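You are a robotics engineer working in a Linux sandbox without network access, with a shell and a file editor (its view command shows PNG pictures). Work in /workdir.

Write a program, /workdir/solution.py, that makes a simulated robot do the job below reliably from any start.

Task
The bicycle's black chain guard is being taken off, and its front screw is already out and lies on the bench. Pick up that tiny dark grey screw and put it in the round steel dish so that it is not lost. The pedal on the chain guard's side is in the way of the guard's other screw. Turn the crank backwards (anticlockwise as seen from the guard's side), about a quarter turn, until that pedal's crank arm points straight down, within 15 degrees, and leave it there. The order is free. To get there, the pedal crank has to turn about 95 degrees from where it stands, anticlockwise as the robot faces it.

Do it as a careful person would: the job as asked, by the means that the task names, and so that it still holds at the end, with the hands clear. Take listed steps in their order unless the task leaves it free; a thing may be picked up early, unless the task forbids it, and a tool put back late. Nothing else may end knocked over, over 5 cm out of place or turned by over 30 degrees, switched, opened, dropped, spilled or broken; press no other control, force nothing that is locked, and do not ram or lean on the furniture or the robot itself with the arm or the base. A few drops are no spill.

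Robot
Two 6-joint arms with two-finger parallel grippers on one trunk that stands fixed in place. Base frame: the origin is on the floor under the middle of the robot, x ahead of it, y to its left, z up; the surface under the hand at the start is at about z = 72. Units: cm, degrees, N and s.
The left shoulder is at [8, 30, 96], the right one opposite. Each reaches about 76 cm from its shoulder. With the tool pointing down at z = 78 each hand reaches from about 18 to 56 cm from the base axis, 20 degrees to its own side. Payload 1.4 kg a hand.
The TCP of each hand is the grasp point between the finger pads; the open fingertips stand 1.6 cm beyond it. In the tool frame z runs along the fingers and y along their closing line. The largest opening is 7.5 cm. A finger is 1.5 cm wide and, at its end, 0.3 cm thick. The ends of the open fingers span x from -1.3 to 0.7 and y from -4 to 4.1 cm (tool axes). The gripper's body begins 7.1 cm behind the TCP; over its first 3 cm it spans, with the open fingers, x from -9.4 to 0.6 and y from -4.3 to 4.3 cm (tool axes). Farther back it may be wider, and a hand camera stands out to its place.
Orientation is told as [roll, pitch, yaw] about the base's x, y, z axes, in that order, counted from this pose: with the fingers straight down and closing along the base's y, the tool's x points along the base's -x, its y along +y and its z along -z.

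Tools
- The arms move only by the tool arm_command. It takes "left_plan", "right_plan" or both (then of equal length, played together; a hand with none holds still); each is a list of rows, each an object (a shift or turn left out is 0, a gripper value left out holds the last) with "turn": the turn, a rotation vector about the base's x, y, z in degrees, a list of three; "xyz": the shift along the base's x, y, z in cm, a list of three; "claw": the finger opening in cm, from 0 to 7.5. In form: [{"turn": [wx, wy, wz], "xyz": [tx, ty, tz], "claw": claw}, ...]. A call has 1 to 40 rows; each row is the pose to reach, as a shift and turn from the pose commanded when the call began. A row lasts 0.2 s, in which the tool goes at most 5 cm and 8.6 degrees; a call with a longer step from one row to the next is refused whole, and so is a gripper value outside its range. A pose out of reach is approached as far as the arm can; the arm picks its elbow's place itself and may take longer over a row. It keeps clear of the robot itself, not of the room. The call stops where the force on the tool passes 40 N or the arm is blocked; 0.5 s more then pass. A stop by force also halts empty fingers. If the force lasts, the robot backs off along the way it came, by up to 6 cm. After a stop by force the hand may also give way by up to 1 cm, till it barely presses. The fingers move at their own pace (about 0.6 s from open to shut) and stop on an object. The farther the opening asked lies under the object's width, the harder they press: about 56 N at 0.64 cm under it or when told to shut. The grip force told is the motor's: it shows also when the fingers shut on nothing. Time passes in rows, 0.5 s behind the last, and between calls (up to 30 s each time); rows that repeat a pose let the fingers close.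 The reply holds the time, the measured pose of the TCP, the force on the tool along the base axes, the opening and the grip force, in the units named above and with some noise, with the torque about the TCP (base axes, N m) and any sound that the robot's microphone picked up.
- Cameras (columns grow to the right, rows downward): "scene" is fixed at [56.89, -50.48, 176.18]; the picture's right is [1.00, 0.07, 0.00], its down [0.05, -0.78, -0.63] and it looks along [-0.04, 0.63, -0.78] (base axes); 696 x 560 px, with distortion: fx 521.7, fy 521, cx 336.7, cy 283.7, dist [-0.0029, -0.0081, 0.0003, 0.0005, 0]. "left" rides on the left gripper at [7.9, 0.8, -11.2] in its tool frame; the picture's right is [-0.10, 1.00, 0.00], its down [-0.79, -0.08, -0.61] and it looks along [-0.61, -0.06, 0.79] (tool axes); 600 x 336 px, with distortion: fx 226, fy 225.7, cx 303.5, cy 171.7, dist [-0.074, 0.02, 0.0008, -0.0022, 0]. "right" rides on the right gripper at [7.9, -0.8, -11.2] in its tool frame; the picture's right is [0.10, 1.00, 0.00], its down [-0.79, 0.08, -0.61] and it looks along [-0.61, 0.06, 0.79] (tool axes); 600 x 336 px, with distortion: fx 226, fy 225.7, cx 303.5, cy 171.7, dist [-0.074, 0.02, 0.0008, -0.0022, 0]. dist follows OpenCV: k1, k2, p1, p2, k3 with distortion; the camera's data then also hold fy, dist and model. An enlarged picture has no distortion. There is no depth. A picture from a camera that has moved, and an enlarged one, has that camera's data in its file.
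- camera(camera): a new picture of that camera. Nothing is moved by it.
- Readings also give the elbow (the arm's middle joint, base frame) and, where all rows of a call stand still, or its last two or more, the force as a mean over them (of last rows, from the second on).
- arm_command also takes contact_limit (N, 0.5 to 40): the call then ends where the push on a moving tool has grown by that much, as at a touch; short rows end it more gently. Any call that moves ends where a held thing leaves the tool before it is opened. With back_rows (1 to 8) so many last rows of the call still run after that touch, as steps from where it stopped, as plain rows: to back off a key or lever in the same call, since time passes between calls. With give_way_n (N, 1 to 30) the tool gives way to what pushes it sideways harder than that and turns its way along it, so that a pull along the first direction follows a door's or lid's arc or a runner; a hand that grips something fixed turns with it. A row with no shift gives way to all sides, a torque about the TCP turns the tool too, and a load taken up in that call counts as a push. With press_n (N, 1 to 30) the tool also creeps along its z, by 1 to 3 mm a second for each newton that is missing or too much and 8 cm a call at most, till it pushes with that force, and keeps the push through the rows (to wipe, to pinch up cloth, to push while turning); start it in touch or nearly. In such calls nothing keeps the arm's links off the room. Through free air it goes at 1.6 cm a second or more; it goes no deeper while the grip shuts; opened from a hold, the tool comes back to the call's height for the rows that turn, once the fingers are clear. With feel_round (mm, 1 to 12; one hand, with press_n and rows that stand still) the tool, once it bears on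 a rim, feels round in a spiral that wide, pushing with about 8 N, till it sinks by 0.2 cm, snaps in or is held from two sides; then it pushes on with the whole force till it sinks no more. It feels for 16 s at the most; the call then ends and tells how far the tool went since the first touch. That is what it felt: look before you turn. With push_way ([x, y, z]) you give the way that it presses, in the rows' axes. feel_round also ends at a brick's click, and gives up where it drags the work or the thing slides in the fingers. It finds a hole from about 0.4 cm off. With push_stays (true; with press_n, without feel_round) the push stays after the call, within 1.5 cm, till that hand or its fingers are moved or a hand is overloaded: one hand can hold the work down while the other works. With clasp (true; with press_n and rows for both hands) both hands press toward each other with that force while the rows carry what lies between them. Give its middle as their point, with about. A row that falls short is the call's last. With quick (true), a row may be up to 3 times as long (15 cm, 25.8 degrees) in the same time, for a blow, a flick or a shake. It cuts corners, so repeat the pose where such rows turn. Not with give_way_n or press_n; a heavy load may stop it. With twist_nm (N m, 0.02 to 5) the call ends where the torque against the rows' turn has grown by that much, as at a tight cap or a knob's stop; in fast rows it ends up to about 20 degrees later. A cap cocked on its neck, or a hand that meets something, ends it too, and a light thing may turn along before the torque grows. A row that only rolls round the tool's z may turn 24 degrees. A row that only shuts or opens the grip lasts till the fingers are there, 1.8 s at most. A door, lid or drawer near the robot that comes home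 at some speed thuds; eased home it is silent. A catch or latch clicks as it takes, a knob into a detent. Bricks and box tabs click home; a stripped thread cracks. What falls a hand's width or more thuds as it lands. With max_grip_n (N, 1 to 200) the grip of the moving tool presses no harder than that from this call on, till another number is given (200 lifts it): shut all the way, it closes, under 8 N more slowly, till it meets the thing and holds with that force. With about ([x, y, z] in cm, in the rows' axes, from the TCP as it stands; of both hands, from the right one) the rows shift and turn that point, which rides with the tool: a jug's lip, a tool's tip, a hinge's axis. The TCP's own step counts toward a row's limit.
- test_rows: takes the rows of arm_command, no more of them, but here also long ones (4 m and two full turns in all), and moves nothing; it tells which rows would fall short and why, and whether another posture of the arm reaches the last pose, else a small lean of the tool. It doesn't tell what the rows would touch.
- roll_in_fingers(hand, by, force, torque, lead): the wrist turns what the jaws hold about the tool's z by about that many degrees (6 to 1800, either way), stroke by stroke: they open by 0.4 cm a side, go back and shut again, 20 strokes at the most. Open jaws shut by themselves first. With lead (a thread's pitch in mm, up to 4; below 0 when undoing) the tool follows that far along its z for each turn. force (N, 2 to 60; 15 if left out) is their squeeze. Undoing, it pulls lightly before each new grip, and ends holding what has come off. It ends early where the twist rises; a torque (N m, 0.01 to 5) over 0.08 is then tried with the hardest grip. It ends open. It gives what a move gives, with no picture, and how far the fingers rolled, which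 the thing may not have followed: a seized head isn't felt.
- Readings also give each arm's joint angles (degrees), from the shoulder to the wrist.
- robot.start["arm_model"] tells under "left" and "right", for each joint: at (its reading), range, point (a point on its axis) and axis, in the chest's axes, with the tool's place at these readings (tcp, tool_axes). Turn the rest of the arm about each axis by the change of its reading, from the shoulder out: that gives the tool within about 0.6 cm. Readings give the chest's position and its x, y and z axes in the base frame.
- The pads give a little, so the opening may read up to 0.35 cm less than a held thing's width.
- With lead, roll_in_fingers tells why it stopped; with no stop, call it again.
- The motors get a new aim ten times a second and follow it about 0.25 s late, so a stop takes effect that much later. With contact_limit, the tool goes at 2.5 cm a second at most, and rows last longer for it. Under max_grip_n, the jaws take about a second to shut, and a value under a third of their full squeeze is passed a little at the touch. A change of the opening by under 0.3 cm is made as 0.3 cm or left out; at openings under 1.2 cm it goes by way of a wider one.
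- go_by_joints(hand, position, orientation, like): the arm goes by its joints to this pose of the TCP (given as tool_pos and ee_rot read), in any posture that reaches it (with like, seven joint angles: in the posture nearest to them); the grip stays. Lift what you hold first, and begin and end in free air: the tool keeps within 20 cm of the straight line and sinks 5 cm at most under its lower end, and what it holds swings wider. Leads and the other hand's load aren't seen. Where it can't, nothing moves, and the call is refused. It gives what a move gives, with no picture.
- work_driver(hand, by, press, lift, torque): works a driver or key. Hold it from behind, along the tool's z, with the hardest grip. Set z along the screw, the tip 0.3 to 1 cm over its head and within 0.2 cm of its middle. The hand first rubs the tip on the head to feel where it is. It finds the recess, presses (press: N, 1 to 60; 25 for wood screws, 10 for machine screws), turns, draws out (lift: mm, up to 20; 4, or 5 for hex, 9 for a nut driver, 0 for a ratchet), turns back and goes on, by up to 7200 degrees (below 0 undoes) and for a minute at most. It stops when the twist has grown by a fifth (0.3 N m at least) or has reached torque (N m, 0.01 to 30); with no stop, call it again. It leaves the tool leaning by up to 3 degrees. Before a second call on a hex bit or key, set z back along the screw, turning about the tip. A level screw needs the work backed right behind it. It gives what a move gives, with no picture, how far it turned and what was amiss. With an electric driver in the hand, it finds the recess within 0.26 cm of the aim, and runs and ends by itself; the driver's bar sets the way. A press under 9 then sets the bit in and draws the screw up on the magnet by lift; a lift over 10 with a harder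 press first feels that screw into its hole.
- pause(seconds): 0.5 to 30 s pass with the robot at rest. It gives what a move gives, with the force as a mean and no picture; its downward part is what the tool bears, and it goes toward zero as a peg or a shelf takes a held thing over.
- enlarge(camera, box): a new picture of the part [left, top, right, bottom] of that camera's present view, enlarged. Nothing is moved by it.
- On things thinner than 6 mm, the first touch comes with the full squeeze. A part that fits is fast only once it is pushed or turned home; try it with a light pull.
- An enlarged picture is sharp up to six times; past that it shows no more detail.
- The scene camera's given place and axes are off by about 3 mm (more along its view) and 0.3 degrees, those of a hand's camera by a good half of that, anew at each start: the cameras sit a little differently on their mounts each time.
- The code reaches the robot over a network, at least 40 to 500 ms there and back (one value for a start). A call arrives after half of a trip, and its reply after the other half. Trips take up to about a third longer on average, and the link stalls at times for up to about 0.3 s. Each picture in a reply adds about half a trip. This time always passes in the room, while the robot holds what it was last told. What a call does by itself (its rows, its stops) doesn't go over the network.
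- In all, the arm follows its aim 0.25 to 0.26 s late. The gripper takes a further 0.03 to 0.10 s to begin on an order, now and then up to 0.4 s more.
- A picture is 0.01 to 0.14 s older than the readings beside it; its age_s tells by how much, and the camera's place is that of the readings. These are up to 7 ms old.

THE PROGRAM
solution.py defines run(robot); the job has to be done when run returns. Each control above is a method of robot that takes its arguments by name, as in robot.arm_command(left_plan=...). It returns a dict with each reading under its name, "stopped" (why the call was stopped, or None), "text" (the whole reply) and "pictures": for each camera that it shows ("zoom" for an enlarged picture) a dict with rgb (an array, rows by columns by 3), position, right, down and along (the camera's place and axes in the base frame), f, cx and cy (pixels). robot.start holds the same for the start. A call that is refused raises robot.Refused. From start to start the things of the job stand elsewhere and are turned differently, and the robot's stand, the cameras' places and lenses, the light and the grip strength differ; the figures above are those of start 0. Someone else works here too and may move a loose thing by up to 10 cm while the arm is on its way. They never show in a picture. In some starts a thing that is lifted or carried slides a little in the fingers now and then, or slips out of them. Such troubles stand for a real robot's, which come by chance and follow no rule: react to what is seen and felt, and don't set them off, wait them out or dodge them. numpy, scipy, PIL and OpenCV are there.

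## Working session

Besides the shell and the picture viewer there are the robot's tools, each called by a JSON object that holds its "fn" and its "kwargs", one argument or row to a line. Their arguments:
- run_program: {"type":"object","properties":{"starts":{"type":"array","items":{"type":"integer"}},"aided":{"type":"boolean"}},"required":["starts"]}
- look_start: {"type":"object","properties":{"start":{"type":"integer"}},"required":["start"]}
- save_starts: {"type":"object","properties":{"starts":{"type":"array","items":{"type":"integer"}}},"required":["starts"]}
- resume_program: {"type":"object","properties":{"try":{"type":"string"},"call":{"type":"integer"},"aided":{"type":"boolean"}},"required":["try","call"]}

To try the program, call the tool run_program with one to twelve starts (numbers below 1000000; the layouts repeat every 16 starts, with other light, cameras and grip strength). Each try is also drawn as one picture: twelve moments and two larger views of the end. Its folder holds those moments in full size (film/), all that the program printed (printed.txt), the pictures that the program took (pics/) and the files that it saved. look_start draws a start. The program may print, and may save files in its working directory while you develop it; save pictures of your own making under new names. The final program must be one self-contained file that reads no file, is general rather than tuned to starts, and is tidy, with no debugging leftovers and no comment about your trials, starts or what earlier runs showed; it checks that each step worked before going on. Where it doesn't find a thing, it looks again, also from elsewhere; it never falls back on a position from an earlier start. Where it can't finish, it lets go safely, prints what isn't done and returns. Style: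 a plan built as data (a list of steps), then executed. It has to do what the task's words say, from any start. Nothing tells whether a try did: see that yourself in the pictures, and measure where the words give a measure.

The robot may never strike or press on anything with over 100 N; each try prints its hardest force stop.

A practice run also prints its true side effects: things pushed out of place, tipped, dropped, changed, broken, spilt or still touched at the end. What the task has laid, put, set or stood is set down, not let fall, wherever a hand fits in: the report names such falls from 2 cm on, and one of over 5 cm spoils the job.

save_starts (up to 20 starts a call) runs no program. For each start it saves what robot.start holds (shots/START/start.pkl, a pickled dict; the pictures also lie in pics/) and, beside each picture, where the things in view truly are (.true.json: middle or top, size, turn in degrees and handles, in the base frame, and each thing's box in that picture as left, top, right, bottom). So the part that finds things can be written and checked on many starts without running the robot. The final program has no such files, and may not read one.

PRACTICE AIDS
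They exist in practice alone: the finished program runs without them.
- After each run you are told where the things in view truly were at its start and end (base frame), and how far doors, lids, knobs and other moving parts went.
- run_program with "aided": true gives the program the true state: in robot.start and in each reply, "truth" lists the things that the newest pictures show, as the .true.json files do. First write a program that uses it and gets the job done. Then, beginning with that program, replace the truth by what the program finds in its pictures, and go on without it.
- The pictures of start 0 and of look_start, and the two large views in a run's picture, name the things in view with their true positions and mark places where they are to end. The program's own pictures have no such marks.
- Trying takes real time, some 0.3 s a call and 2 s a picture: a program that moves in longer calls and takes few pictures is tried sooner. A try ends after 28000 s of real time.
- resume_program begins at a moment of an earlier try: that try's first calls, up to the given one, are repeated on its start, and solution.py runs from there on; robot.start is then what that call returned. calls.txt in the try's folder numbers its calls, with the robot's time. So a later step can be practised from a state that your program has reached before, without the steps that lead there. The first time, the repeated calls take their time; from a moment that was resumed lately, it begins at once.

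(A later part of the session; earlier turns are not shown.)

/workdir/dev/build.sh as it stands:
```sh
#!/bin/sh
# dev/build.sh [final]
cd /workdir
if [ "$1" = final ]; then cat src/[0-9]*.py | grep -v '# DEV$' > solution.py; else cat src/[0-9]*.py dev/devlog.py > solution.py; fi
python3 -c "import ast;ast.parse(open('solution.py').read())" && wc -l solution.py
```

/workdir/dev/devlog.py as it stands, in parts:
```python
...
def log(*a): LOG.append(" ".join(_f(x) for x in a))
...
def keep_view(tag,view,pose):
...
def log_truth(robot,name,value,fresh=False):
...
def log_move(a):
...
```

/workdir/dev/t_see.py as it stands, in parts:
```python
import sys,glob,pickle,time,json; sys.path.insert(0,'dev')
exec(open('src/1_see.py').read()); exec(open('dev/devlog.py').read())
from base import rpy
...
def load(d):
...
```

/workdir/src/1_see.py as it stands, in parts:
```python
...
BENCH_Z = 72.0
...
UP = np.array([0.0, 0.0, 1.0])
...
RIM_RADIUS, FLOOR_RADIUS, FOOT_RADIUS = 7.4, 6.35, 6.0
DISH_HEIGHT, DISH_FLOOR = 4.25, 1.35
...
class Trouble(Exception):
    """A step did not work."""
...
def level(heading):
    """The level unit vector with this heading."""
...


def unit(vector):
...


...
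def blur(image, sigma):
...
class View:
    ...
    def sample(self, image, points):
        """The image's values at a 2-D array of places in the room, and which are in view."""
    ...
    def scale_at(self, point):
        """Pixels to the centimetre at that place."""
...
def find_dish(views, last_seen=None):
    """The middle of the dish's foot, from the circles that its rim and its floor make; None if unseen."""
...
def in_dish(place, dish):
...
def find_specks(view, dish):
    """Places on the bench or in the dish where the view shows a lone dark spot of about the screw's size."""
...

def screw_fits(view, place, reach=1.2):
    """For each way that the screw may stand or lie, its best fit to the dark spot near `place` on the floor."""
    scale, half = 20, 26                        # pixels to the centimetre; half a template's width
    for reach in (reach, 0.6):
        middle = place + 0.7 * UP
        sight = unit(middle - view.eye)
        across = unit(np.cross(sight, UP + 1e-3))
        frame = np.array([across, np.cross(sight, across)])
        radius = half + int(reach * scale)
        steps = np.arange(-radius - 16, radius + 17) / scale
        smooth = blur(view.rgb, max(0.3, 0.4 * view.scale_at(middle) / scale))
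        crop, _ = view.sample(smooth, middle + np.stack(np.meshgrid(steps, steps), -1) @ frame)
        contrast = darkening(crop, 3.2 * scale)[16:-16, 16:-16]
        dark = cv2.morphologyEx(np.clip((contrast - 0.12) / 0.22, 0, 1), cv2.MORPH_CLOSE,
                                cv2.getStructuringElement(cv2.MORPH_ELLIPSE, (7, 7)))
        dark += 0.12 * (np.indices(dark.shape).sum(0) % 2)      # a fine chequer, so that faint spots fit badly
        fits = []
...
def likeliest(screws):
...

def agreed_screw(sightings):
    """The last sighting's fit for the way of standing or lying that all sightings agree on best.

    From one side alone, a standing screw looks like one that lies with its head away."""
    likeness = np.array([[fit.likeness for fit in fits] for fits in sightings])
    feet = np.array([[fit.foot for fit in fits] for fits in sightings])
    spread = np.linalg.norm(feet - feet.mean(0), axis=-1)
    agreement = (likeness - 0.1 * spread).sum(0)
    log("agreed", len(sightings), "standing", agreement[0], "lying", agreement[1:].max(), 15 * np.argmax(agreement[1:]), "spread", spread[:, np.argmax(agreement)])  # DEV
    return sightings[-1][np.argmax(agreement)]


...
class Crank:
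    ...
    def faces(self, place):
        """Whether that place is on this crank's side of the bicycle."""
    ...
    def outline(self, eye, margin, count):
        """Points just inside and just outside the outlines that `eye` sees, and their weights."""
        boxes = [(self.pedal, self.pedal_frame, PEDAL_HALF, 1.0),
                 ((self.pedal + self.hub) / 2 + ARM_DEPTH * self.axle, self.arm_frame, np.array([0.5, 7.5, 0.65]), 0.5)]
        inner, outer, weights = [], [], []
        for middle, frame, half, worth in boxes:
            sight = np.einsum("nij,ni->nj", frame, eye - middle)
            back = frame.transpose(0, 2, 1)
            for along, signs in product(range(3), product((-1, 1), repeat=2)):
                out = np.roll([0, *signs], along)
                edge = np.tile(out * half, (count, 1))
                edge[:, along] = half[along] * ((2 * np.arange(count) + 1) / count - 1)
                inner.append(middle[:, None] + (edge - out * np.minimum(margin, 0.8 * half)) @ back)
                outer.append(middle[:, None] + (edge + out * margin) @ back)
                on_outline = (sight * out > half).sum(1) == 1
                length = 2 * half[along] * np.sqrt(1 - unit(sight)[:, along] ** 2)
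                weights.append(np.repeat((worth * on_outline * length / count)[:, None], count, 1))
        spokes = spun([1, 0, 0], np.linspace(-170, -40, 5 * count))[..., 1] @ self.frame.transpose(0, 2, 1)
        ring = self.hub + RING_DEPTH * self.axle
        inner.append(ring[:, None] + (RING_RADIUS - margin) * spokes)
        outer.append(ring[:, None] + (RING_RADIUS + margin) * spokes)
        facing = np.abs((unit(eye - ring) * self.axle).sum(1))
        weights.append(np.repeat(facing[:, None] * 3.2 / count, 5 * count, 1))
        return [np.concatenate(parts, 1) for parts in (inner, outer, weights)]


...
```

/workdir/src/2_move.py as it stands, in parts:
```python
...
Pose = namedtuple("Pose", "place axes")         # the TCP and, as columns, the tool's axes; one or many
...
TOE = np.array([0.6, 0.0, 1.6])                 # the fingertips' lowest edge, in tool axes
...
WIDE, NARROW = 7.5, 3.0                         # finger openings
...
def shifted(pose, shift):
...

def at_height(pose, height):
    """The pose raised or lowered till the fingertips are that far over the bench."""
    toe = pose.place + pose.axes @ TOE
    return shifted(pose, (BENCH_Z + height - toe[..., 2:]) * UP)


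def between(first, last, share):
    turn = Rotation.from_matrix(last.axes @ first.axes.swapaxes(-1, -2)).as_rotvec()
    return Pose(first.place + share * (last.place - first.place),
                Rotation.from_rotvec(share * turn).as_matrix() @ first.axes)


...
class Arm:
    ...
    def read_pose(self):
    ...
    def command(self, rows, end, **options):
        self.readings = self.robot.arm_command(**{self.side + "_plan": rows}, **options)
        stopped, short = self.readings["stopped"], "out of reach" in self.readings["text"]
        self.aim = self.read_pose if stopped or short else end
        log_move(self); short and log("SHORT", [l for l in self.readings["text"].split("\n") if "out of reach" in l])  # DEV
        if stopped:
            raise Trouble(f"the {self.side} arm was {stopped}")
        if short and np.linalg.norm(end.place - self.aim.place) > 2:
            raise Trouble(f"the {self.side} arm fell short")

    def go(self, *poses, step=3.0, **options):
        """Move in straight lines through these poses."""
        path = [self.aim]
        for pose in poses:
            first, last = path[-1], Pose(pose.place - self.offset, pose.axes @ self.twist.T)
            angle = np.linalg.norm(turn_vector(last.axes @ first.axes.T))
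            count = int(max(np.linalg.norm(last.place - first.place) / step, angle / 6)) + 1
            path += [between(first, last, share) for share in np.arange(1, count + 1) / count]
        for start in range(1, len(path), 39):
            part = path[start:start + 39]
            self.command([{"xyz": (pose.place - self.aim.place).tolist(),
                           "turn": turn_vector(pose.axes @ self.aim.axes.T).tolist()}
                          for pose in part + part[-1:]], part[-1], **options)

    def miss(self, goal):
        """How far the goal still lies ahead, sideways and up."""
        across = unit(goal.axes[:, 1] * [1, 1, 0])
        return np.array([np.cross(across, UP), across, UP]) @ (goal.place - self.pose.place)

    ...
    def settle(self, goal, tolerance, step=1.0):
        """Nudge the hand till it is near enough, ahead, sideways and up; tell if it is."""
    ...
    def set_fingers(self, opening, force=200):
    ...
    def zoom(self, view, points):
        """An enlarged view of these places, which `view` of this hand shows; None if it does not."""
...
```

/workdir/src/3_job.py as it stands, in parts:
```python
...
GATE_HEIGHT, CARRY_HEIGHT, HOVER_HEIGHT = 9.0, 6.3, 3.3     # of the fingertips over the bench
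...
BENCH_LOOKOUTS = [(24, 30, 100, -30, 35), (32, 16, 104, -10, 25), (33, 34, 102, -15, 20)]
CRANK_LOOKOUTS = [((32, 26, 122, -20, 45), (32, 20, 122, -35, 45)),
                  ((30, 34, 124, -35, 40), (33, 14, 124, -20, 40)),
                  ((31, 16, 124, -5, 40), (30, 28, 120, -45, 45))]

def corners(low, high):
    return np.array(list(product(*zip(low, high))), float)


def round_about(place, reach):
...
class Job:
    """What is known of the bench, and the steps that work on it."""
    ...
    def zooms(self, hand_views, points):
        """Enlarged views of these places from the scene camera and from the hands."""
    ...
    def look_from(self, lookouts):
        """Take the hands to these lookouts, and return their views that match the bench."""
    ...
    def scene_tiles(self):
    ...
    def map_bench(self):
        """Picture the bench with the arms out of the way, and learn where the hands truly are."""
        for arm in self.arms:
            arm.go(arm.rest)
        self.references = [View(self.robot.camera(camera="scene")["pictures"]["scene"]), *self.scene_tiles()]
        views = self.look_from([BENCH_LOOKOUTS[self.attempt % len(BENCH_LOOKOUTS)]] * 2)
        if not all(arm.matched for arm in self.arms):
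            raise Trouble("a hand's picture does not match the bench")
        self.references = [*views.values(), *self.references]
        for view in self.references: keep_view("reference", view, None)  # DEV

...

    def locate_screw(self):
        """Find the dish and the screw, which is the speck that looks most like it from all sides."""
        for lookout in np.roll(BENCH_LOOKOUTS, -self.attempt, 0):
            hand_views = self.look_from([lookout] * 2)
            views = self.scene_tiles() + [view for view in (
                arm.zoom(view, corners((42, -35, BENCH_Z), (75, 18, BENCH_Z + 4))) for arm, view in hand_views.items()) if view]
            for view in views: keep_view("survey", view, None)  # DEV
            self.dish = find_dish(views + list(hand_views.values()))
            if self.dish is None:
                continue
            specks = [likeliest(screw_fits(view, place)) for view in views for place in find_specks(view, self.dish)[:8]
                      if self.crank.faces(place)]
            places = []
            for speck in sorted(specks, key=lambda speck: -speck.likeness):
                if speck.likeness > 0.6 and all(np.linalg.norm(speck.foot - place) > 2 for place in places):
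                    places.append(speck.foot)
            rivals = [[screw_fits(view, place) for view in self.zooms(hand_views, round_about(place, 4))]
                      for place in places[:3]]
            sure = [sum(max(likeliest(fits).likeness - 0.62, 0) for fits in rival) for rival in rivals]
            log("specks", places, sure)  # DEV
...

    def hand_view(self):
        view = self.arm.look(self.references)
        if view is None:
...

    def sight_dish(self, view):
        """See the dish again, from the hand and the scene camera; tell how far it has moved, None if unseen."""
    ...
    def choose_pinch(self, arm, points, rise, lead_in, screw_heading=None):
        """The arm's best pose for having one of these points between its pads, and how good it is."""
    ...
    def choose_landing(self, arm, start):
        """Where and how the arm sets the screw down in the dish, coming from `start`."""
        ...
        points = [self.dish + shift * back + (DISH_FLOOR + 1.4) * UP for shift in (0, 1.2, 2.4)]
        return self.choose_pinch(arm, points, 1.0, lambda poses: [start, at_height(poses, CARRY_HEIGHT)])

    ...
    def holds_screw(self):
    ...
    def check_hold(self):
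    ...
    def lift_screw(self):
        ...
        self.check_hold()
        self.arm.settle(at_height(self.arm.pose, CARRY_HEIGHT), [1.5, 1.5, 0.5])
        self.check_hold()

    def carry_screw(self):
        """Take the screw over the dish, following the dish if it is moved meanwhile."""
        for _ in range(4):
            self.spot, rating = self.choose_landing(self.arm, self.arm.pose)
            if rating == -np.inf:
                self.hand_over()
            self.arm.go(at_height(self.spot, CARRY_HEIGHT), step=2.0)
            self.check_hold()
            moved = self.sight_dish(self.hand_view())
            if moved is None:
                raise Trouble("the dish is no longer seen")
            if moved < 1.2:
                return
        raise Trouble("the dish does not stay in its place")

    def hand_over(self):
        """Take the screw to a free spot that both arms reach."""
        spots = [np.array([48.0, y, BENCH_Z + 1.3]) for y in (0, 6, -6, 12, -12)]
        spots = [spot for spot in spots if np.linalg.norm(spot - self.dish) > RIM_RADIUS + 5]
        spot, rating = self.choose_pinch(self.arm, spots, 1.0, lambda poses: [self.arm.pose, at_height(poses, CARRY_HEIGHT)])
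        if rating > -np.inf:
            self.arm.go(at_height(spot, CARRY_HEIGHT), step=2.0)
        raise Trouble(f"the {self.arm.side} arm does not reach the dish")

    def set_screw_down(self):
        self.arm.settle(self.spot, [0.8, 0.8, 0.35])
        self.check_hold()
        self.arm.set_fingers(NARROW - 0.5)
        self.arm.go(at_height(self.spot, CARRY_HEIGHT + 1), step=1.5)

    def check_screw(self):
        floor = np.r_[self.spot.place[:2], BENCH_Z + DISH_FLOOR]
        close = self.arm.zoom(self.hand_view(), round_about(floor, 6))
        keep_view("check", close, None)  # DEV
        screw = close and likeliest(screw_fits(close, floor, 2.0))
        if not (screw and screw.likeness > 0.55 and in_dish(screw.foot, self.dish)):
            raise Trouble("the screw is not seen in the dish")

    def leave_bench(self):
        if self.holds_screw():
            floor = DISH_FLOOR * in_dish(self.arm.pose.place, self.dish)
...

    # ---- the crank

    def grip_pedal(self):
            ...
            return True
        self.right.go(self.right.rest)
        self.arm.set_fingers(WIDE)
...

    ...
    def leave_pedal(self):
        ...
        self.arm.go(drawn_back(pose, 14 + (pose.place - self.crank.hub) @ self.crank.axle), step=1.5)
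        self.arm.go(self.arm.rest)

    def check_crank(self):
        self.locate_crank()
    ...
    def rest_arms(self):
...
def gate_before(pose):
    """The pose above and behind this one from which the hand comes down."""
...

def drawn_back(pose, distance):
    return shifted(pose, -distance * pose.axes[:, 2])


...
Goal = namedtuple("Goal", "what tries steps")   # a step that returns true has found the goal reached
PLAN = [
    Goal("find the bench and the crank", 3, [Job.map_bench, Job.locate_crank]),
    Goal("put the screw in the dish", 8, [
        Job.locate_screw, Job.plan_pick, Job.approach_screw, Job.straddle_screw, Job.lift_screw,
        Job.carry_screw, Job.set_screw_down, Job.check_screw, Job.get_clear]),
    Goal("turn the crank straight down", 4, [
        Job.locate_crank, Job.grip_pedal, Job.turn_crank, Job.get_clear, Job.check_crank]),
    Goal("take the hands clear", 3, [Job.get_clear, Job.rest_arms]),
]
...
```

View /workdir/pics/a.png

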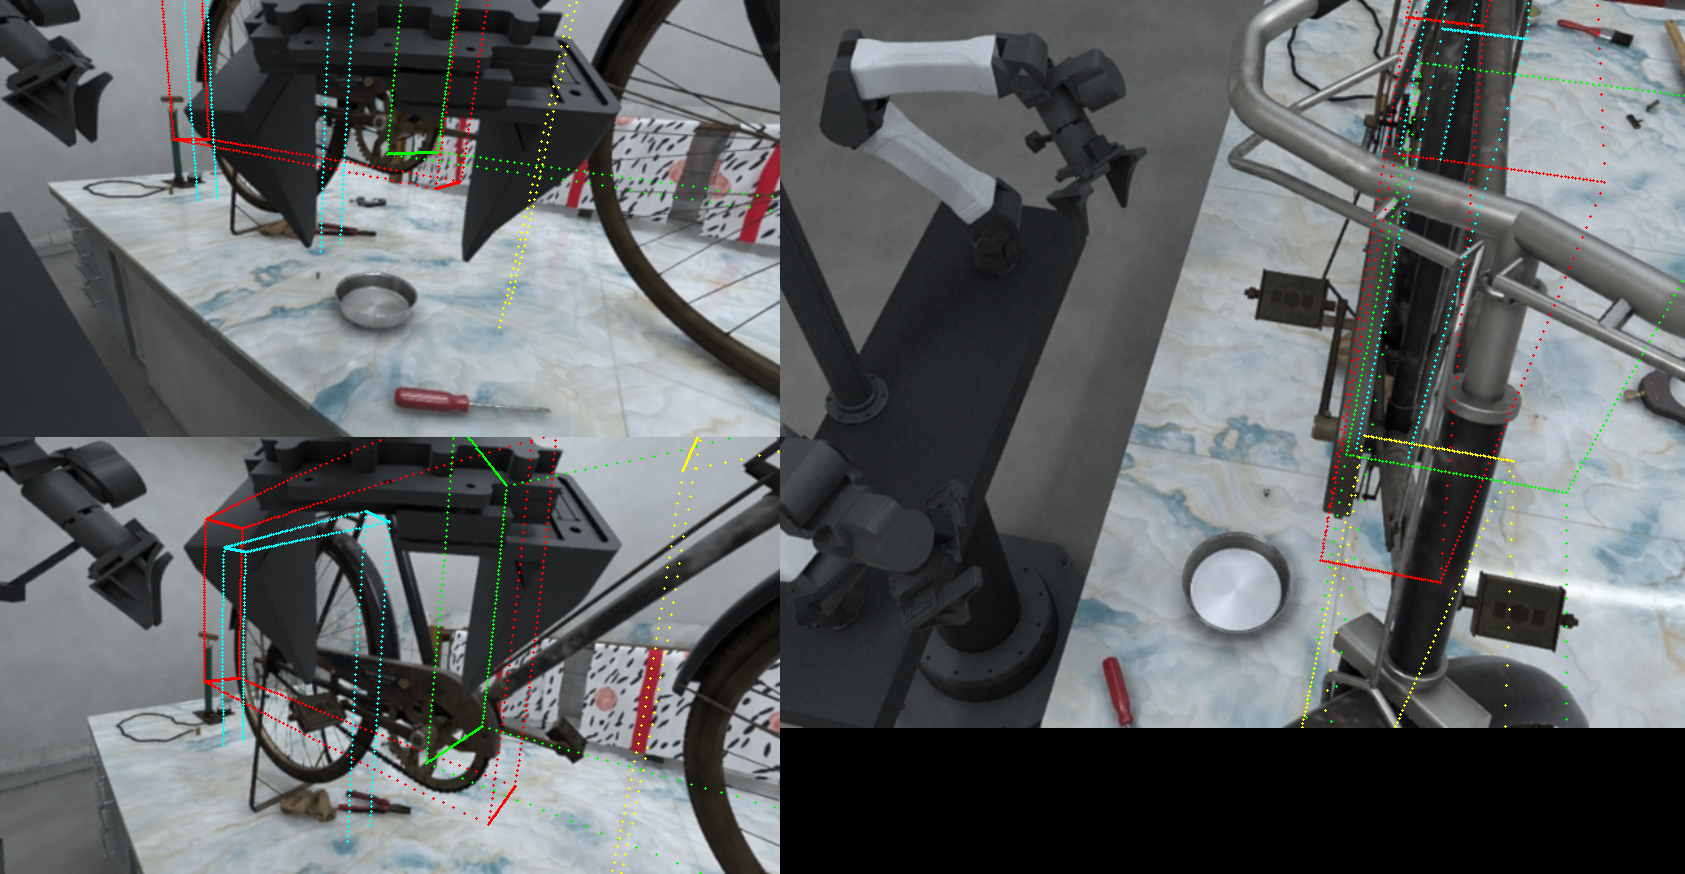

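```bash
cd /workdir; cp -r src dev/src_v1; python3 - <<'E'
def sub(path,old,new):
    s=open(path).read(); assert s.count(old)==1,(path,old,s.count(old)); open(path,'w').write(s.replace(old,new))
def between(path,a,b,new):
    s=open(path).read(); i=s.index(a); j=s.index(b,i); open(path,'w').write(s[:i]+new+s[j:])
S,M,J='src/1_see.py','src/2_move.py','src/3_job.py'
# seeing
sub(S,'''def screw_fits(view, place, reach=1.2):''','''def facing(view, place):
    """Two unit vectors that span the plane square to the line of sight to that place."""
    sight = unit(place - view.eye)
    across = unit(np.cross(sight, UP + 1e-3))
    return np.array([across, np.cross(sight, across)])


def screw_fits(view, place, reach=1.2):''')
sub(S,'''        sight = unit(middle - view.eye)
        across = unit(np.cross(sight, UP + 1e-3))
        frame = np.array([across, np.cross(sight, across)])
''','''        sight, frame = unit(middle - view.eye), facing(view, middle)
''')
sub(S,'''        facing = np.abs((unit(eye - ring) * self.axle).sum(1))
        weights.append(np.repeat(facing[:, None] * 3.2''','''        square_on = np.abs((unit(eye - ring) * self.axle).sum(1))
        weights.append(np.repeat(square_on[:, None] * 3.2''')
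sub(S,'''def agreed_screw(sightings):''','''def evidence(view, fits, dish):
    """How much these fits speak for a screw; little if the spot is the edge of some larger thing."""
    screw = likeliest(fits)
    middle = screw.foot + 0.7 * UP
    ring = middle + 1.4 * level(np.arange(0, 360, 5))[None, :, :2] @ facing(view, middle)
    green, _ = view.sample(blur(view.rgb[..., 1], max(0.3, 0.06 * view.scale_at(middle))), ring)
    alone = in_dish(screw.foot, dish) or green.min() > 0.6 * np.percentile(green, 70)
    return max(screw.likeness - 0.62, 0) * (1 if alone else 0.4)


def agreed_screw(sightings):''')
# moving
between(M,'''        stopped, short = self.readings''','''    def go(self''','''        trouble = self.readings["stopped"]
        if "out of reach" in self.readings["text"] and np.linalg.norm(end.place - self.read_pose.place) > 2.5:
            trouble = trouble or "short of its goal"
        self.aim = self.read_pose if trouble else end
        log_move(self); [log("SHORT", l) for l in self.readings["text"].split("\\n") if "out of reach" in l]  # DEV
        if trouble:
            raise Trouble(f"the {self.side} arm was {trouble}")

''')
sub(M,'''    def miss(self, goal):''','''    def retire(self, *by_way_of):
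        """Go to the rest pose.  The hand trails little there, so a larger lag is an error in `aim`."""
        self.go(*by_way_of, self.rest, step=2.0 if by_way_of else 3.0)
        place = self.read_pose.place
        self.aim = Pose(place + np.clip(self.aim.place - place, -0.6, 0.6), self.aim.axes)

    def miss(self, goal):''')
# job
sub(J,'''        for arm in self.arms:
            arm.go(arm.rest)
        self.references = [View''','''        self.rest_arms()
        self.references = [View''')
between(J,'''    def locate_screw(self):''','''    def hand_view(self):''','''    def surveys(self):
        """Find the dish from one lookout after another; yield the hands' views and enlarged ones."""
        near_side = corners((42, -35, BENCH_Z), (75, 18, BENCH_Z + 4))
        for lookout in np.roll(BENCH_LOOKOUTS, -self.attempt, 0):
            hand_views = self.look_from([lookout] * 2)
            views = self.scene_tiles() + [arm.zoom(view, near_side) for arm, view in hand_views.items()]
            views = [view for view in views if view]
            for view in views: keep_view("survey", view, None)  # DEV
            dish = find_dish([*views, *hand_views.values()])
            if dish is not None:
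                self.dish = dish
                yield hand_views, views

    def locate_screw(self):
        """Find the screw: the speck that looks most like it from all sides.  Tell if it is in the dish."""
        for hand_views, views in self.surveys():
            specks = [(view, screw_fits(view, place)) for view in views
                      for place in find_specks(view, self.dish)[:8] if self.crank.faces(place)]
            places = []
            for _, fits in sorted(specks, key=lambda speck: -evidence(*speck, self.dish)):
                screw = likeliest(fits)
                if screw.likeness > 0.6 and all(np.linalg.norm(screw.foot - place) > 2 for place in places):
                    places.append(screw.foot)
            rivals = [[(view, screw_fits(view, place)) for view in self.zooms(hand_views, round_about(place, 4))]
                      for place in places[:3]]
            support = [sum(evidence(*sighting, self.dish) for sighting in rival) for rival in rivals]
            log("specks", places, support)  # DEV
            if max(support, default=0) > 0.25:
                clear = [fits for _, fits in rivals[np.argmax(support)] if likeliest(fits).likeness > 0.62]
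                self.sightings = sorted(clear, key=lambda fits: likeliest(fits).likeness)
                self.screw = agreed_screw(self.sightings)
                log_truth(self.robot, "steel parts dish", self.dish); log_truth(self.robot, "front guard screw", self.screw.foot)  # DEV
                return in_dish(self.screw.foot, self.dish)
        raise Trouble("the dish was not found" if self.dish is None else "the screw was not found")

''')
sub(J,'''        for arm in self.arms:
            arm.go(arm.rest)
        self.arm.set_fingers(NARROW)''','''        self.rest_arms()
        self.arm.set_fingers(NARROW)''')
between(J,'''    def carry_screw(self):''','''    # ---- the crank''','''    def carry_screw(self):
        """Take the screw over the dish, following the dish if it is moved meanwhile."""
        for _ in range(5):
            self.spot, rating = self.choose_landing(self.arm, self.arm.pose)
            if rating == -np.inf:
                self.choose_relay()
                raise Trouble(f"the {self.arm.side} arm does not reach the dish")
            self.arm.go(at_height(self.spot, CARRY_HEIGHT), step=2.0)
            inject(self, "carry")  # DEV
            self.check_hold()
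            moved = self.sight_dish(self.hand_view())
            if inject(self, "blind"): moved = None  # DEV
            if moved is None:
                self.withdraw()
                if not any(self.surveys()):
                    raise Trouble("the dish was not found")
                self.rest_arms()
            elif moved < 1.2:
                return
        raise Trouble("the dish does not stay in its place")

    def choose_relay(self):
        """Have the screw put back at a free spot that both arms reach."""
        spots = [np.array([50.0, y, BENCH_Z + 1.3]) for y in (0, 6, -6, 12, -12)]
        spots = [spot for spot in spots if np.linalg.norm(spot - self.dish) > RIM_RADIUS + 5]
        relay, rating = self.choose_pinch(self.arm, spots, 1.0, carried_from(self.arm.pose))
        if rating > -np.inf:
            self.grasp = relay

    def set_screw_down(self):
        self.arm.settle(self.spot, [0.8, 0.8, 0.35])
        self.check_hold()
        self.arm.set_fingers(NARROW - 0.5)
        self.arm.go(at_height(self.spot, CARRY_HEIGHT + 1), step=1.5)

    def check_screw(self):
        view, floor = self.hand_view(), np.r_[self.spot.place[:2], BENCH_Z + DISH_FLOOR]
        close = self.arm.zoom(view, round_about(floor, 6))
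        keep_view("check", close, None)  # DEV
        screw = close and likeliest(screw_fits(close, floor, 2.0))
        if inject(self, "check"): screw = None  # DEV
        if self.sight_dish(view) is None or not (screw and screw.likeness > 0.55 and in_dish(screw.foot, self.dish)):
            raise Trouble("the screw is not seen in the dish")

    def withdraw(self):
        pose = self.arm.pose
        if height_of(pose) < CARRY_HEIGHT + 2:
            self.arm.retire(at_height(pose, CARRY_HEIGHT + 1), gate_before(pose))
        else:
            self.arm.retire()

    def leave_bench(self):
        """Put the screw back on the bench if it is still held, and withdraw."""
        if self.holds_screw():
            raised = at_height(self.arm.pose, max(height_of(self.arm.pose), CARRY_HEIGHT))
            self.arm.go(raised, at_height(self.grasp, CARRY_HEIGHT), step=2.0)
            self.arm.settle(at_height(self.grasp, 0.4), [1.0, 1.0, 0.35])
        self.arm.set_fingers(NARROW - 0.5)
        self.withdraw()

''')
sub(J,'''lambda poses: [start, at_height(poses, CARRY_HEIGHT)])''','''carried_from(start))''')
sub(J,'''def drawn_back(pose''','''def carried_from(start):
    """The lead-in of a hand that brings the screw from `start`."""
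    return lambda poses: [start, at_height(poses, CARRY_HEIGHT)]


def drawn_back(pose''')
sub(J,'self.right.go(self.right.rest)','self.right.retire()')
sub(J,'''        self.arm.go(self.arm.rest)

    def check_crank''','''        self.arm.retire()

    def check_crank''')
sub(J,'''        for arm in self.arms:
            arm.go(arm.rest)

''','''        for arm in self.arms:
            arm.retire()

''')
sub(J,'''        self.arm.settle(at_height(self.arm.pose, CARRY_HEIGHT), [1.5, 1.5, 0.5])
''','''        self.arm.settle(at_height(self.arm.pose, CARRY_HEIGHT), [1.5, 1.5, 0.5])
        inject(self, "lift")  # DEV
''')
between(J,'''    Goal("find the bench''','''    Goal("take the hands''','''    Goal("put the screw in the dish", 8, [
        Job.map_bench, Job.locate_crank, Job.locate_screw, Job.plan_pick, Job.approach_screw, Job.straddle_screw,
        Job.lift_screw, Job.carry_screw, Job.set_screw_down, Job.check_screw, Job.get_clear]),
    Goal("turn the crank straight down", 4, [
        Job.map_bench, Job.locate_crank, Job.grip_pedal, Job.turn_crank, Job.get_clear, Job.check_crank]),
''')
between(M,'''def at_height(pose, height):''','''def between(''','''def height_of(pose):
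    """How far the fingertips are over the bench."""
    return (pose.place + pose.axes @ TOE)[..., 2] - BENCH_Z


def at_height(pose, height):
    return shifted(pose, (height - height_of(pose))[..., None] * UP)


''')
E
cat >> dev/devlog.py <<'E'
INJECT=[]
def inject(job,where):
    if INJECT and INJECT[0]==where:
        INJECT.pop(0); log("INJECT",where)
        if where in('lift','carry'):
            job.arm.set_fingers(2.0); job.arm.set_fingers(0,force=7)
        return True
E
cat > dev/t_look.py <<'E'
import pickle
exec(open('solution.py').read())
import importlib.util,sys
sys.path.insert(0,'dev'); import base
class R: pass
r=R(); r.start=pickle.load(open('shots/0/start.pkl','rb')); j=Job(r)
for arm,ls in ((j.left,BENCH_LOOKOUTS+[l[0] for l in CRANK_LOOKOUTS]),(j.right,[l[1] for l in CRANK_LOOKOUTS])):
    for l in ls:
        p=arm.lookout(*l); print(arm.side,l,*base.ik(r.start['arm_model'][arm.side],p.place,p.axes))
E
dev/build.sh; python3 dev/t_look.py;  python3 dev/t_map.py dish 54.8 13 107.1 | head -7
```

```text
1119 solution.py
left (24, 30, 100, -30, 35) [-12.99 -39.02 128.5   63.41  66.98 -37.36] 3.0733438152647897e-14
left (32, 16, 104, -10, 25) [30.36 -6.36 97.58 65.17 98.46 18.59] 1.6608111817958372e-14
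left (33, 34, 102, -15, 20) [ -9.79  -7.31 102.    67.02  81.76 -23.46] 1.8950206981537738e-10
left (32, 26, 122, -20, 45) [  3.35  -9.51  60.15  85.59  78.31 -11.94] 3.2239063730602743e-13
left (30, 34, 124, -35, 40) [-19.86 -12.01  64.64  88.    59.3  -40.95] 5.106467473937137
left (31, 16, 124, -5, 40) [ 36.28  -2.67  52.48  88.   109.35  22.99] 2.6481860914198867
right (32, 20, 122, -35, 45) [ 14.92  -6.18  57.43  85.55  75.96 -14.48] 1.303032983064223e-11
right (33, 14, 124, -20, 40) [33.72  3.38 44.84 88.   98.76  9.98] 1.9568913086022879
right (30, 28, 120, -45, 45) [-10.67 -13.71  71.55  88.    54.89 -43.41] 1.7554791044207345
     20  15  10   5   0  -5 -10 -15 -20 -25 -30 -35
78    ..  ..  ..  ..  ..  ..  ..  ..  ..  ..  ..  ..
75    ..  ..  ..  ..  ..  ..  ..  ..  .r  .r  ..  ..
72    ..  ..  ..  ..  ..  ..  ..  ..  .r  .r  ..  ..
69    ..  ..  ..  ..  ..  ..  ..  .r  .r  .r  ..  ..
66    l.  l.  l.  .r  .r  lr  .r  .r  .r  .r  .r  ..
63    l.  l.  lr  .r  .r  lr  lr  .r  .r  .r  .r  .r
```

```bash
cd /workdir; cat > dev/t_look2.py <<'E'
import pickle
exec(open('solution.py').read())
import sys
sys.path.insert(0,'dev'); import base
class R: pass
r=R(); r.start=pickle.load(open('shots/0/start.pkl','rb')); j=Job(r)
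for l in [(32,26,122,-20,45),(32,26,121,-20,47),(30,26,121,-20,47),(34,26,121,-20,47),(32,34,120,-30,47),(32,34,120,-30,50),(32,18,120,-8,47),(32,20,121,-35,47),(32,28,120,-42,48),(32,28,120,-42,51),(32,16,120,-25,47)]:
    p=j.left.lookout(*l); print(l,*base.ik(r.start['arm_model']['left'],p.place,p.axes))
E
python3 dev/t_look2.py
```

```text
(32, 26, 122, -20, 45) [  3.35  -9.51  60.15  85.59  78.31 -11.94] 3.2239063730602743e-13
(32, 26, 121, -20, 47) [  2.86 -13.94  68.46  79.78  77.56 -11.88] 1.3079955712988412e-13
(30, 26, 121, -20, 47) [  3.24 -17.34  70.39  81.19  77.82 -11.61] 5.419630489099672e-13
(34, 26, 121, -20, 47) [  2.57 -10.36  66.06  78.64  77.35 -12.09] 4.420983806888329e-11
(32, 34, 120, -30, 47) [-24.62  -9.1   67.1   88.    53.61 -42.63] 0.7675476446992757
(32, 34, 120, -30, 50) [-26.93  -9.48  67.71  88.    50.14 -44.18] 0.2469447701442493
(32, 18, 120, -8, 47) [ 32.37 -10.68  69.2   77.16 107.57  17.17] 2.2134099281642964e-09
(32, 20, 121, -35, 47) [ 14.4  -10.75  66.16  79.47  75.09 -14.38] 1.5188398267002196e-10
(32, 28, 120, -42, 48) [-12.24  -9.71  67.43  88.    53.05 -42.16] 0.4602774816554516
(32, 28, 120, -42, 51) [-14.57 -10.35  68.48  87.64  49.57 -43.63] 2.5156549348781523e-13
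(32, 16, 120, -25, 47) [ 29.8  -10.91  70.12  73.88  93.51   3.27] 7.261490003265468e-11
```

```bash
cd /workdir; python3 - <<'E'
s=open('src/3_job.py').read()
i=s.index('CRANK_LOOKOUTS = '); j=s.index('\n\n\ndef corners')
s=s[:i]+'''CRANK_LOOKOUTS = [((32, 26, 121, -20, 47), (32, 20, 121, -35, 47)),     # the left hand's and the right one's
                  ((33, 32, 120, -20, 47), (32, 16, 120, -25, 47)),
                  ((32, 18, 120, -8, 47), (33, 25, 120, -34, 47))]'''+s[j:]
open('src/3_job.py','w').write(s)
E
cat > dev/build.sh <<'E'
#!/bin/sh
# dev/build.sh [final | inject-names...]
cd /workdir
if [ "$1" = final ]; then cat src/[0-9]*.py | grep -v '# DEV$' > solution.py; else cat src/[0-9]*.py dev/devlog.py > solution.py; echo "INJECT='$*'.split()" >> solution.py; fi
python3 -c "import ast;ast.parse(open('solution.py').read())" && wc -l solution.py
E
dev/build.sh lift blind check; python3 dev/t_look.py | tail -6
```

```text
1120 solution.py
left (32, 26, 121, -20, 47) [  2.86 -13.94  68.46  79.78  77.56 -11.88] 1.3079955712988412e-13
left (33, 32, 120, -20, 47) [-15.59 -11.33  68.74  81.5   64.81 -26.02] 2.247030610738206e-14
left (32, 18, 120, -8, 47) [ 32.37 -10.68  69.2   77.16 107.57  17.17] 2.2134099281642964e-09
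right (32, 20, 121, -35, 47) [ 14.39 -10.74  66.17  79.46  75.09 -14.37] 1.5278300246476593e-10
right (32, 16, 120, -25, 47) [ 29.8  -10.9   70.13  73.88  93.51   3.28] 5.4365837165888865e-11
right (33, 25, 120, -34, 47) [ -0.36 -10.9   68.58  80.82  65.63 -24.99] 5.073213556220979e-10
```

{"fn": "run_program", "kwargs": {
  "starts": [32,33,34,36],
  "aided": true
}}

```text
start 32: the program ran to its end; ended at 312 s after 197 calls; force stops 0; side effects: none; picture: runs/013_start32/film.png
truly, at the start (base frame, cm): front guard screw middle [59.3, 2.3, 72.7], turned -46.0 degrees; steel parts dish middle [62.1, -12.5, 74.1], turned -16.0 degrees; pedal crank middle [73.4, 0.1, 105.8], turned to 44.0 degrees (shut 0.0, open 360.0); flat screwdriver middle [48.4, -39.6, 73.1], turned -60.0 degrees; right pedal middle [59.8, 18.0, 107.1], turned to -0.0 degrees (shut 0.0, open 360.0); brown rag middle [72.2, 36.2, 73.5], its own corners [[77.3, 38.5, 72.1], [74.8, 46.2, 72.0], [70.0, 37.9, 72.1], [78.1, 31.1, 72.1]], 25% lying open; bicycle stand middle [74.9, 48.4, 88.6], turned to -0.0 degrees (shut 0.0, open 72.0); stand catch middle [66.8, 53.6, 109.1], turned to -0.0 degrees (shut 0.0, open 90.0); rear brake stirrup middle [74.5, 14.6, 105.3], slid to -0.0 (shut 0.0, open 0.4); rear sprocket middle [70.2, 50.2, 111.2], turned to 105.5 degrees (shut 0.0, open 360.0); chain guard middle [69.5, 14.0, 111.3], turned -90.0 degrees
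truly, at the end (base frame, cm): front guard screw middle [62.5, -12.2, 73.8], turned -87.0 degrees; steel parts dish middle [62.1, -12.5, 74.1], turned -16.0 degrees; pedal crank middle [73.4, 0.1, 105.8], turned to -49.3 degrees (shut 0.0, open 360.0); flat screwdriver middle [48.4, -39.6, 73.1], turned -60.0 degrees
truly, parts that move: pedal crank turns from 0 (shut) to 360 (open) degrees: 44 at the start, -49.3 to 44 on the way, -49.3 at the end; right pedal turns from 0 (shut) to 360 (open) degrees: -0 at the start, -3 to 94.3 on the way, 94.3 at the end; bicycle stand turns from 0 (shut) to 72 (open) degrees: -0 at the start, -0 to -0 on the way, -0 at the end; stand catch turns from 0 (shut) to 90 (open) degrees: -0 at the start, -0 to -0 on the way, -0 at the end; rear brake stirrup slides from 0 (shut) to 4 (open) mm: -0 at the start, -0 to -0 on the way, -0 at the end; rear sprocket turns from 0 (shut) to 360 (open) degrees: 105.5 at the start, 105.1 to 105.5 on the way, 105.1 at the end; front guard bracket turns from 0 (shut) to 0 (open) degrees: -0 at the start, -0 to -0 on the way, -0 at the end; long brake rod slides from -1 (shut) to 5 (open) mm: -0 at the start, -0 to -0 on the way, -0 at the end
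Trying to put the screw in the dish: the fingers do not hold the screw.
Trying to put the screw in the dish: the screw is not seen in the dish.
The screw is in the dish and the crank points down.

start 33: the program ran to its end; ended at 282 s after 206 calls; force stops 0; side effects: none; picture: runs/013_start33/film.png
truly, at the start (base frame, cm): front guard screw middle [60.3, -5.8, 72.7], turned -75.0 degrees; steel parts dish middle [63.8, -21.6, 74.1], turned -124.0 degrees; pedal crank middle [73.4, 5.1, 105.8], turned to 44.0 degrees (shut 0.0, open 360.0); flat screwdriver middle [48.4, -42.7, 73.1], turned -60.0 degrees; right pedal middle [59.8, 23.0, 107.1], turned to -0.0 degrees (shut 0.0, open 360.0); rear guard bracket middle [68.6, 29.2, 111.0], turned to -0.0 degrees (shut 0.0, open 0.0); brown rag middle [72.2, 41.2, 73.5], its own corners [[77.3, 43.5, 72.1], [74.8, 51.2, 72.0], [70.0, 42.9, 72.1], [78.1, 36.1, 72.1]], 25% lying open; chain guard middle [69.5, 19.0, 111.3], turned -90.0 degrees; bicycle stand middle [74.9, 53.4, 88.6], turned to -0.0 degrees (shut 0.0, open 72.0); front wheel middle [70.3, -56.6, 106.2], turned to 0.9 degrees (shut 0.0, open 360.0); stand catch middle [66.8, 58.6, 109.1], turned to -0.0 degrees (shut 0.0, open 90.0)
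truly, at the end (base frame, cm): front guard screw middle [64.2, -21.3, 73.8], turned -107.0 degrees; steel parts dish middle [63.8, -21.6, 74.1], turned -124.0 degrees; pedal crank middle [73.4, 5.1, 105.8], turned to -48.3 degrees (shut 0.0, open 360.0); flat screwdriver middle [48.4, -42.7, 73.1], turned -60.0 degrees; right pedal middle [59.7, 5.8, 88.0], turned to 94.8 degrees (shut 0.0, open 360.0)
truly, parts that move: pedal crank turns from 0 (shut) to 360 (open) degrees: 44 at the start, -48.3 to 44 on the way, -48.3 at the end; right pedal turns from 0 (shut) to 360 (open) degrees: -0 at the start, -5.8 to 94.8 on the way, 94.8 at the end; rear guard bracket turns from 0 (shut) to 0 (open) degrees: -0 at the start, -0 to -0 on the way, -0 at the end; bicycle stand turns from 0 (shut) to 72 (open) degrees: -0 at the start, -0 to -0 on the way, -0 at the end; front wheel turns from 0 (shut) to 360 (open) degrees: 0.9 at the start, 0.9 to 0.9 on the way, 0.9 at the end; stand catch turns from 0 (shut) to 90 (open) degrees: -0 at the start, -0 to -0 on the way, -0 at the end; long brake rod slides from -1 (shut) to 5 (open) mm: -0 at the start, -0 to -0 on the way, -0 at the end; front guard bracket turns from 0 (shut) to 0 (open) degrees: -0 at the start, -0 to -0 on the way, -0 at the end
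Trying to put the screw in the dish: the fingers do not hold the screw.
Trying to put the screw in the dish: the screw is not seen in the dish.
The screw is in the dish and the crank points down.

start 34: the program ran to its end; ended at 357 s after 198 calls; force stops 0; side effects: none; picture: runs/013_start34/film.png
truly, at the start (base frame, cm): front guard screw middle [63.6, -6.9, 72.7], turned 121.0 degrees; steel parts dish middle [70.2, -21.1, 74.1], turned 10.0 degrees; pedal crank middle [78.4, 0.1, 105.8], turned to 44.0 degrees (shut 0.0, open 360.0); flat screwdriver middle [65.7, -42.6, 73.1], turned -60.0 degrees; right pedal middle [64.8, 18.0, 107.1], turned to -0.0 degrees (shut 0.0, open 360.0); brown rag middle [77.2, 36.2, 73.5], its own corners [[82.3, 38.5, 72.1], [79.8, 46.2, 72.0], [75.0, 37.9, 72.1], [83.1, 31.1, 72.1]], 25% lying open; bicycle stand middle [79.9, 48.4, 88.6], turned to -0.0 degrees (shut 0.0, open 72.0); stand catch middle [71.8, 53.6, 109.1], turned to -0.0 degrees (shut 0.0, open 90.0)
truly, at the end (base frame, cm): front guard screw middle [71.0, -21.2, 73.8], turned 99.0 degrees; steel parts dish middle [70.2, -21.1, 74.1], turned 10.0 degrees; pedal crank middle [78.4, 0.1, 105.8], turned to -47.0 degrees (shut 0.0, open 360.0)
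truly, parts that move: pedal crank turns from 0 (shut) to 360 (open) degrees: 44 at the start, -47 to 44 on the way, -47 at the end; right pedal turns from 0 (shut) to 360 (open) degrees: -0 at the start, -1.6 to 92.8 on the way, 92.8 at the end; bicycle stand turns from 0 (shut) to 72 (open) degrees: -0 at the start, -0 to -0 on the way, -0 at the end; stand catch turns from 0 (shut) to 90 (open) degrees: -0 at the start, -0 to -0 on the way, -0 at the end; front guard bracket turns from 0 (shut) to 0 (open) degrees: -0 at the start, -0 to -0 on the way, -0 at the end; long brake rod slides from -1 (shut) to 5 (open) mm: -0 at the start, -0 to -0 on the way, -0 at the end; rear guard bracket turns from 0 (shut) to 0 (open) degrees: -0 at the start, -0 to -0 on the way, -0 at the end; lower bell crank turns from -1 (shut) to 5 (open) degrees: -0 at the start, -0 to -0 on the way, -0 at the end
Trying to put the screw in the dish: the fingers do not hold the screw.
Trying to put the screw in the dish: the screw is not seen in the dish.
The screw is in the dish and the crank points down.

start 36: the program ran to its end; ended at 410 s after 251 calls; force stops 0; side effects: none; picture: runs/013_start36/film.png
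truly, at the start (base frame, cm): front guard screw middle [53.1, 3.1, 72.7], turned 112.0 degrees; steel parts dish middle [53.3, -9.2, 74.1], turned 174.0 degrees; pedal crank middle [68.4, 0.1, 105.8], turned to 44.0 degrees (shut 0.0, open 360.0); flat screwdriver middle [43.4, -27.4, 73.1], turned -60.0 degrees; right pedal middle [54.8, 18.0, 107.1], turned to -0.0 degrees (shut 0.0, open 360.0); brown rag middle [67.2, 36.2, 73.5], its own corners [[72.3, 38.5, 72.1], [69.8, 46.2, 72.0], [65.0, 37.9, 72.1], [73.1, 31.1, 72.1]], 25% lying open; bicycle stand middle [69.9, 48.4, 88.6], turned to -0.0 degrees (shut 0.0, open 72.0); rear brake stirrup middle [69.5, 14.6, 105.3], slid to -0.0 (shut 0.0, open 0.4); stand catch middle [61.8, 53.6, 109.1], turned to -0.0 degrees (shut 0.0, open 90.0); rear sprocket middle [65.2, 50.2, 111.2], turned to 105.5 degrees (shut 0.0, open 360.0); chain guard middle [64.5, 14.0, 111.3], turned -90.0 degrees; lower bell crank middle [67.2, -6.2, 110.0], turned to -0.0 degrees (shut -1.0, open 5.0); pliers handle middle [78.7, 23.6, 72.9], turned to -0.0 degrees (shut -13.0, open 22.0); rear wheel middle [69.9, 50.1, 111.2], turned to 0.0 degrees (shut 0.0, open 360.0); front wheel middle [65.3, -61.6, 106.2], turned to 0.9 degrees (shut 0.0, open 360.0)
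truly, at the end (base frame, cm): front guard screw middle [44.4, -9.1, 73.8], turned 58.0 degrees; steel parts dish middle [44.7, -9.8, 74.1], turned 174.0 degrees; pedal crank middle [68.4, 0.1, 105.8], turned to -49.6 degrees (shut 0.0, open 360.0); flat screwdriver middle [43.4, -27.4, 73.1], turned -60.0 degrees; rear guard bracket middle [63.6, 24.2, 111.0], turned to -0.0 degrees (shut 0.0, open 0.0); rear guard screw middle [63.3, 23.4, 112.7], turned -90.0 degrees; right pedal middle [54.7, 0.4, 88.0], turned to 96.5 degrees (shut 0.0, open 360.0)
truly, parts that move: pedal crank turns from 0 (shut) to 360 (open) degrees: 44 at the start, -49.6 to 44 on the way, -49.6 at the end; right pedal turns from 0 (shut) to 360 (open) degrees: -0 at the start, -0 to 96.5 on the way, 96.5 at the end; bicycle stand turns from 0 (shut) to 72 (open) degrees: -0 at the start, -0 to -0 on the way, -0 at the end; rear brake stirrup slides from 0 (shut) to 4 (open) mm: -0 at the start, -0 to -0 on the way, -0 at the end; stand catch turns from 0 (shut) to 90 (open) degrees: -0 at the start, -0 to -0 on the way, -0 at the end; rear sprocket turns from 0 (shut) to 360 (open) degrees: 105.5 at the start, -119.1 to 105.5 on the way, -119.1 at the end; lower bell crank turns from -1 (shut) to 5 (open) degrees: -0 at the start, -0 to -0 on the way, -0 at the end; pliers handle turns from -13 (shut) to 22 (open) degrees: -0 at the start, -0 to -0 on the way, -0 at the end
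Trying to put the screw in the dish: the dish has been moved.
Trying to put the screw in the dish: the fingers do not hold the screw.
Trying to put the screw in the dish: the screw is not seen in the dish.
The screw is in the dish and the crank points down.
```

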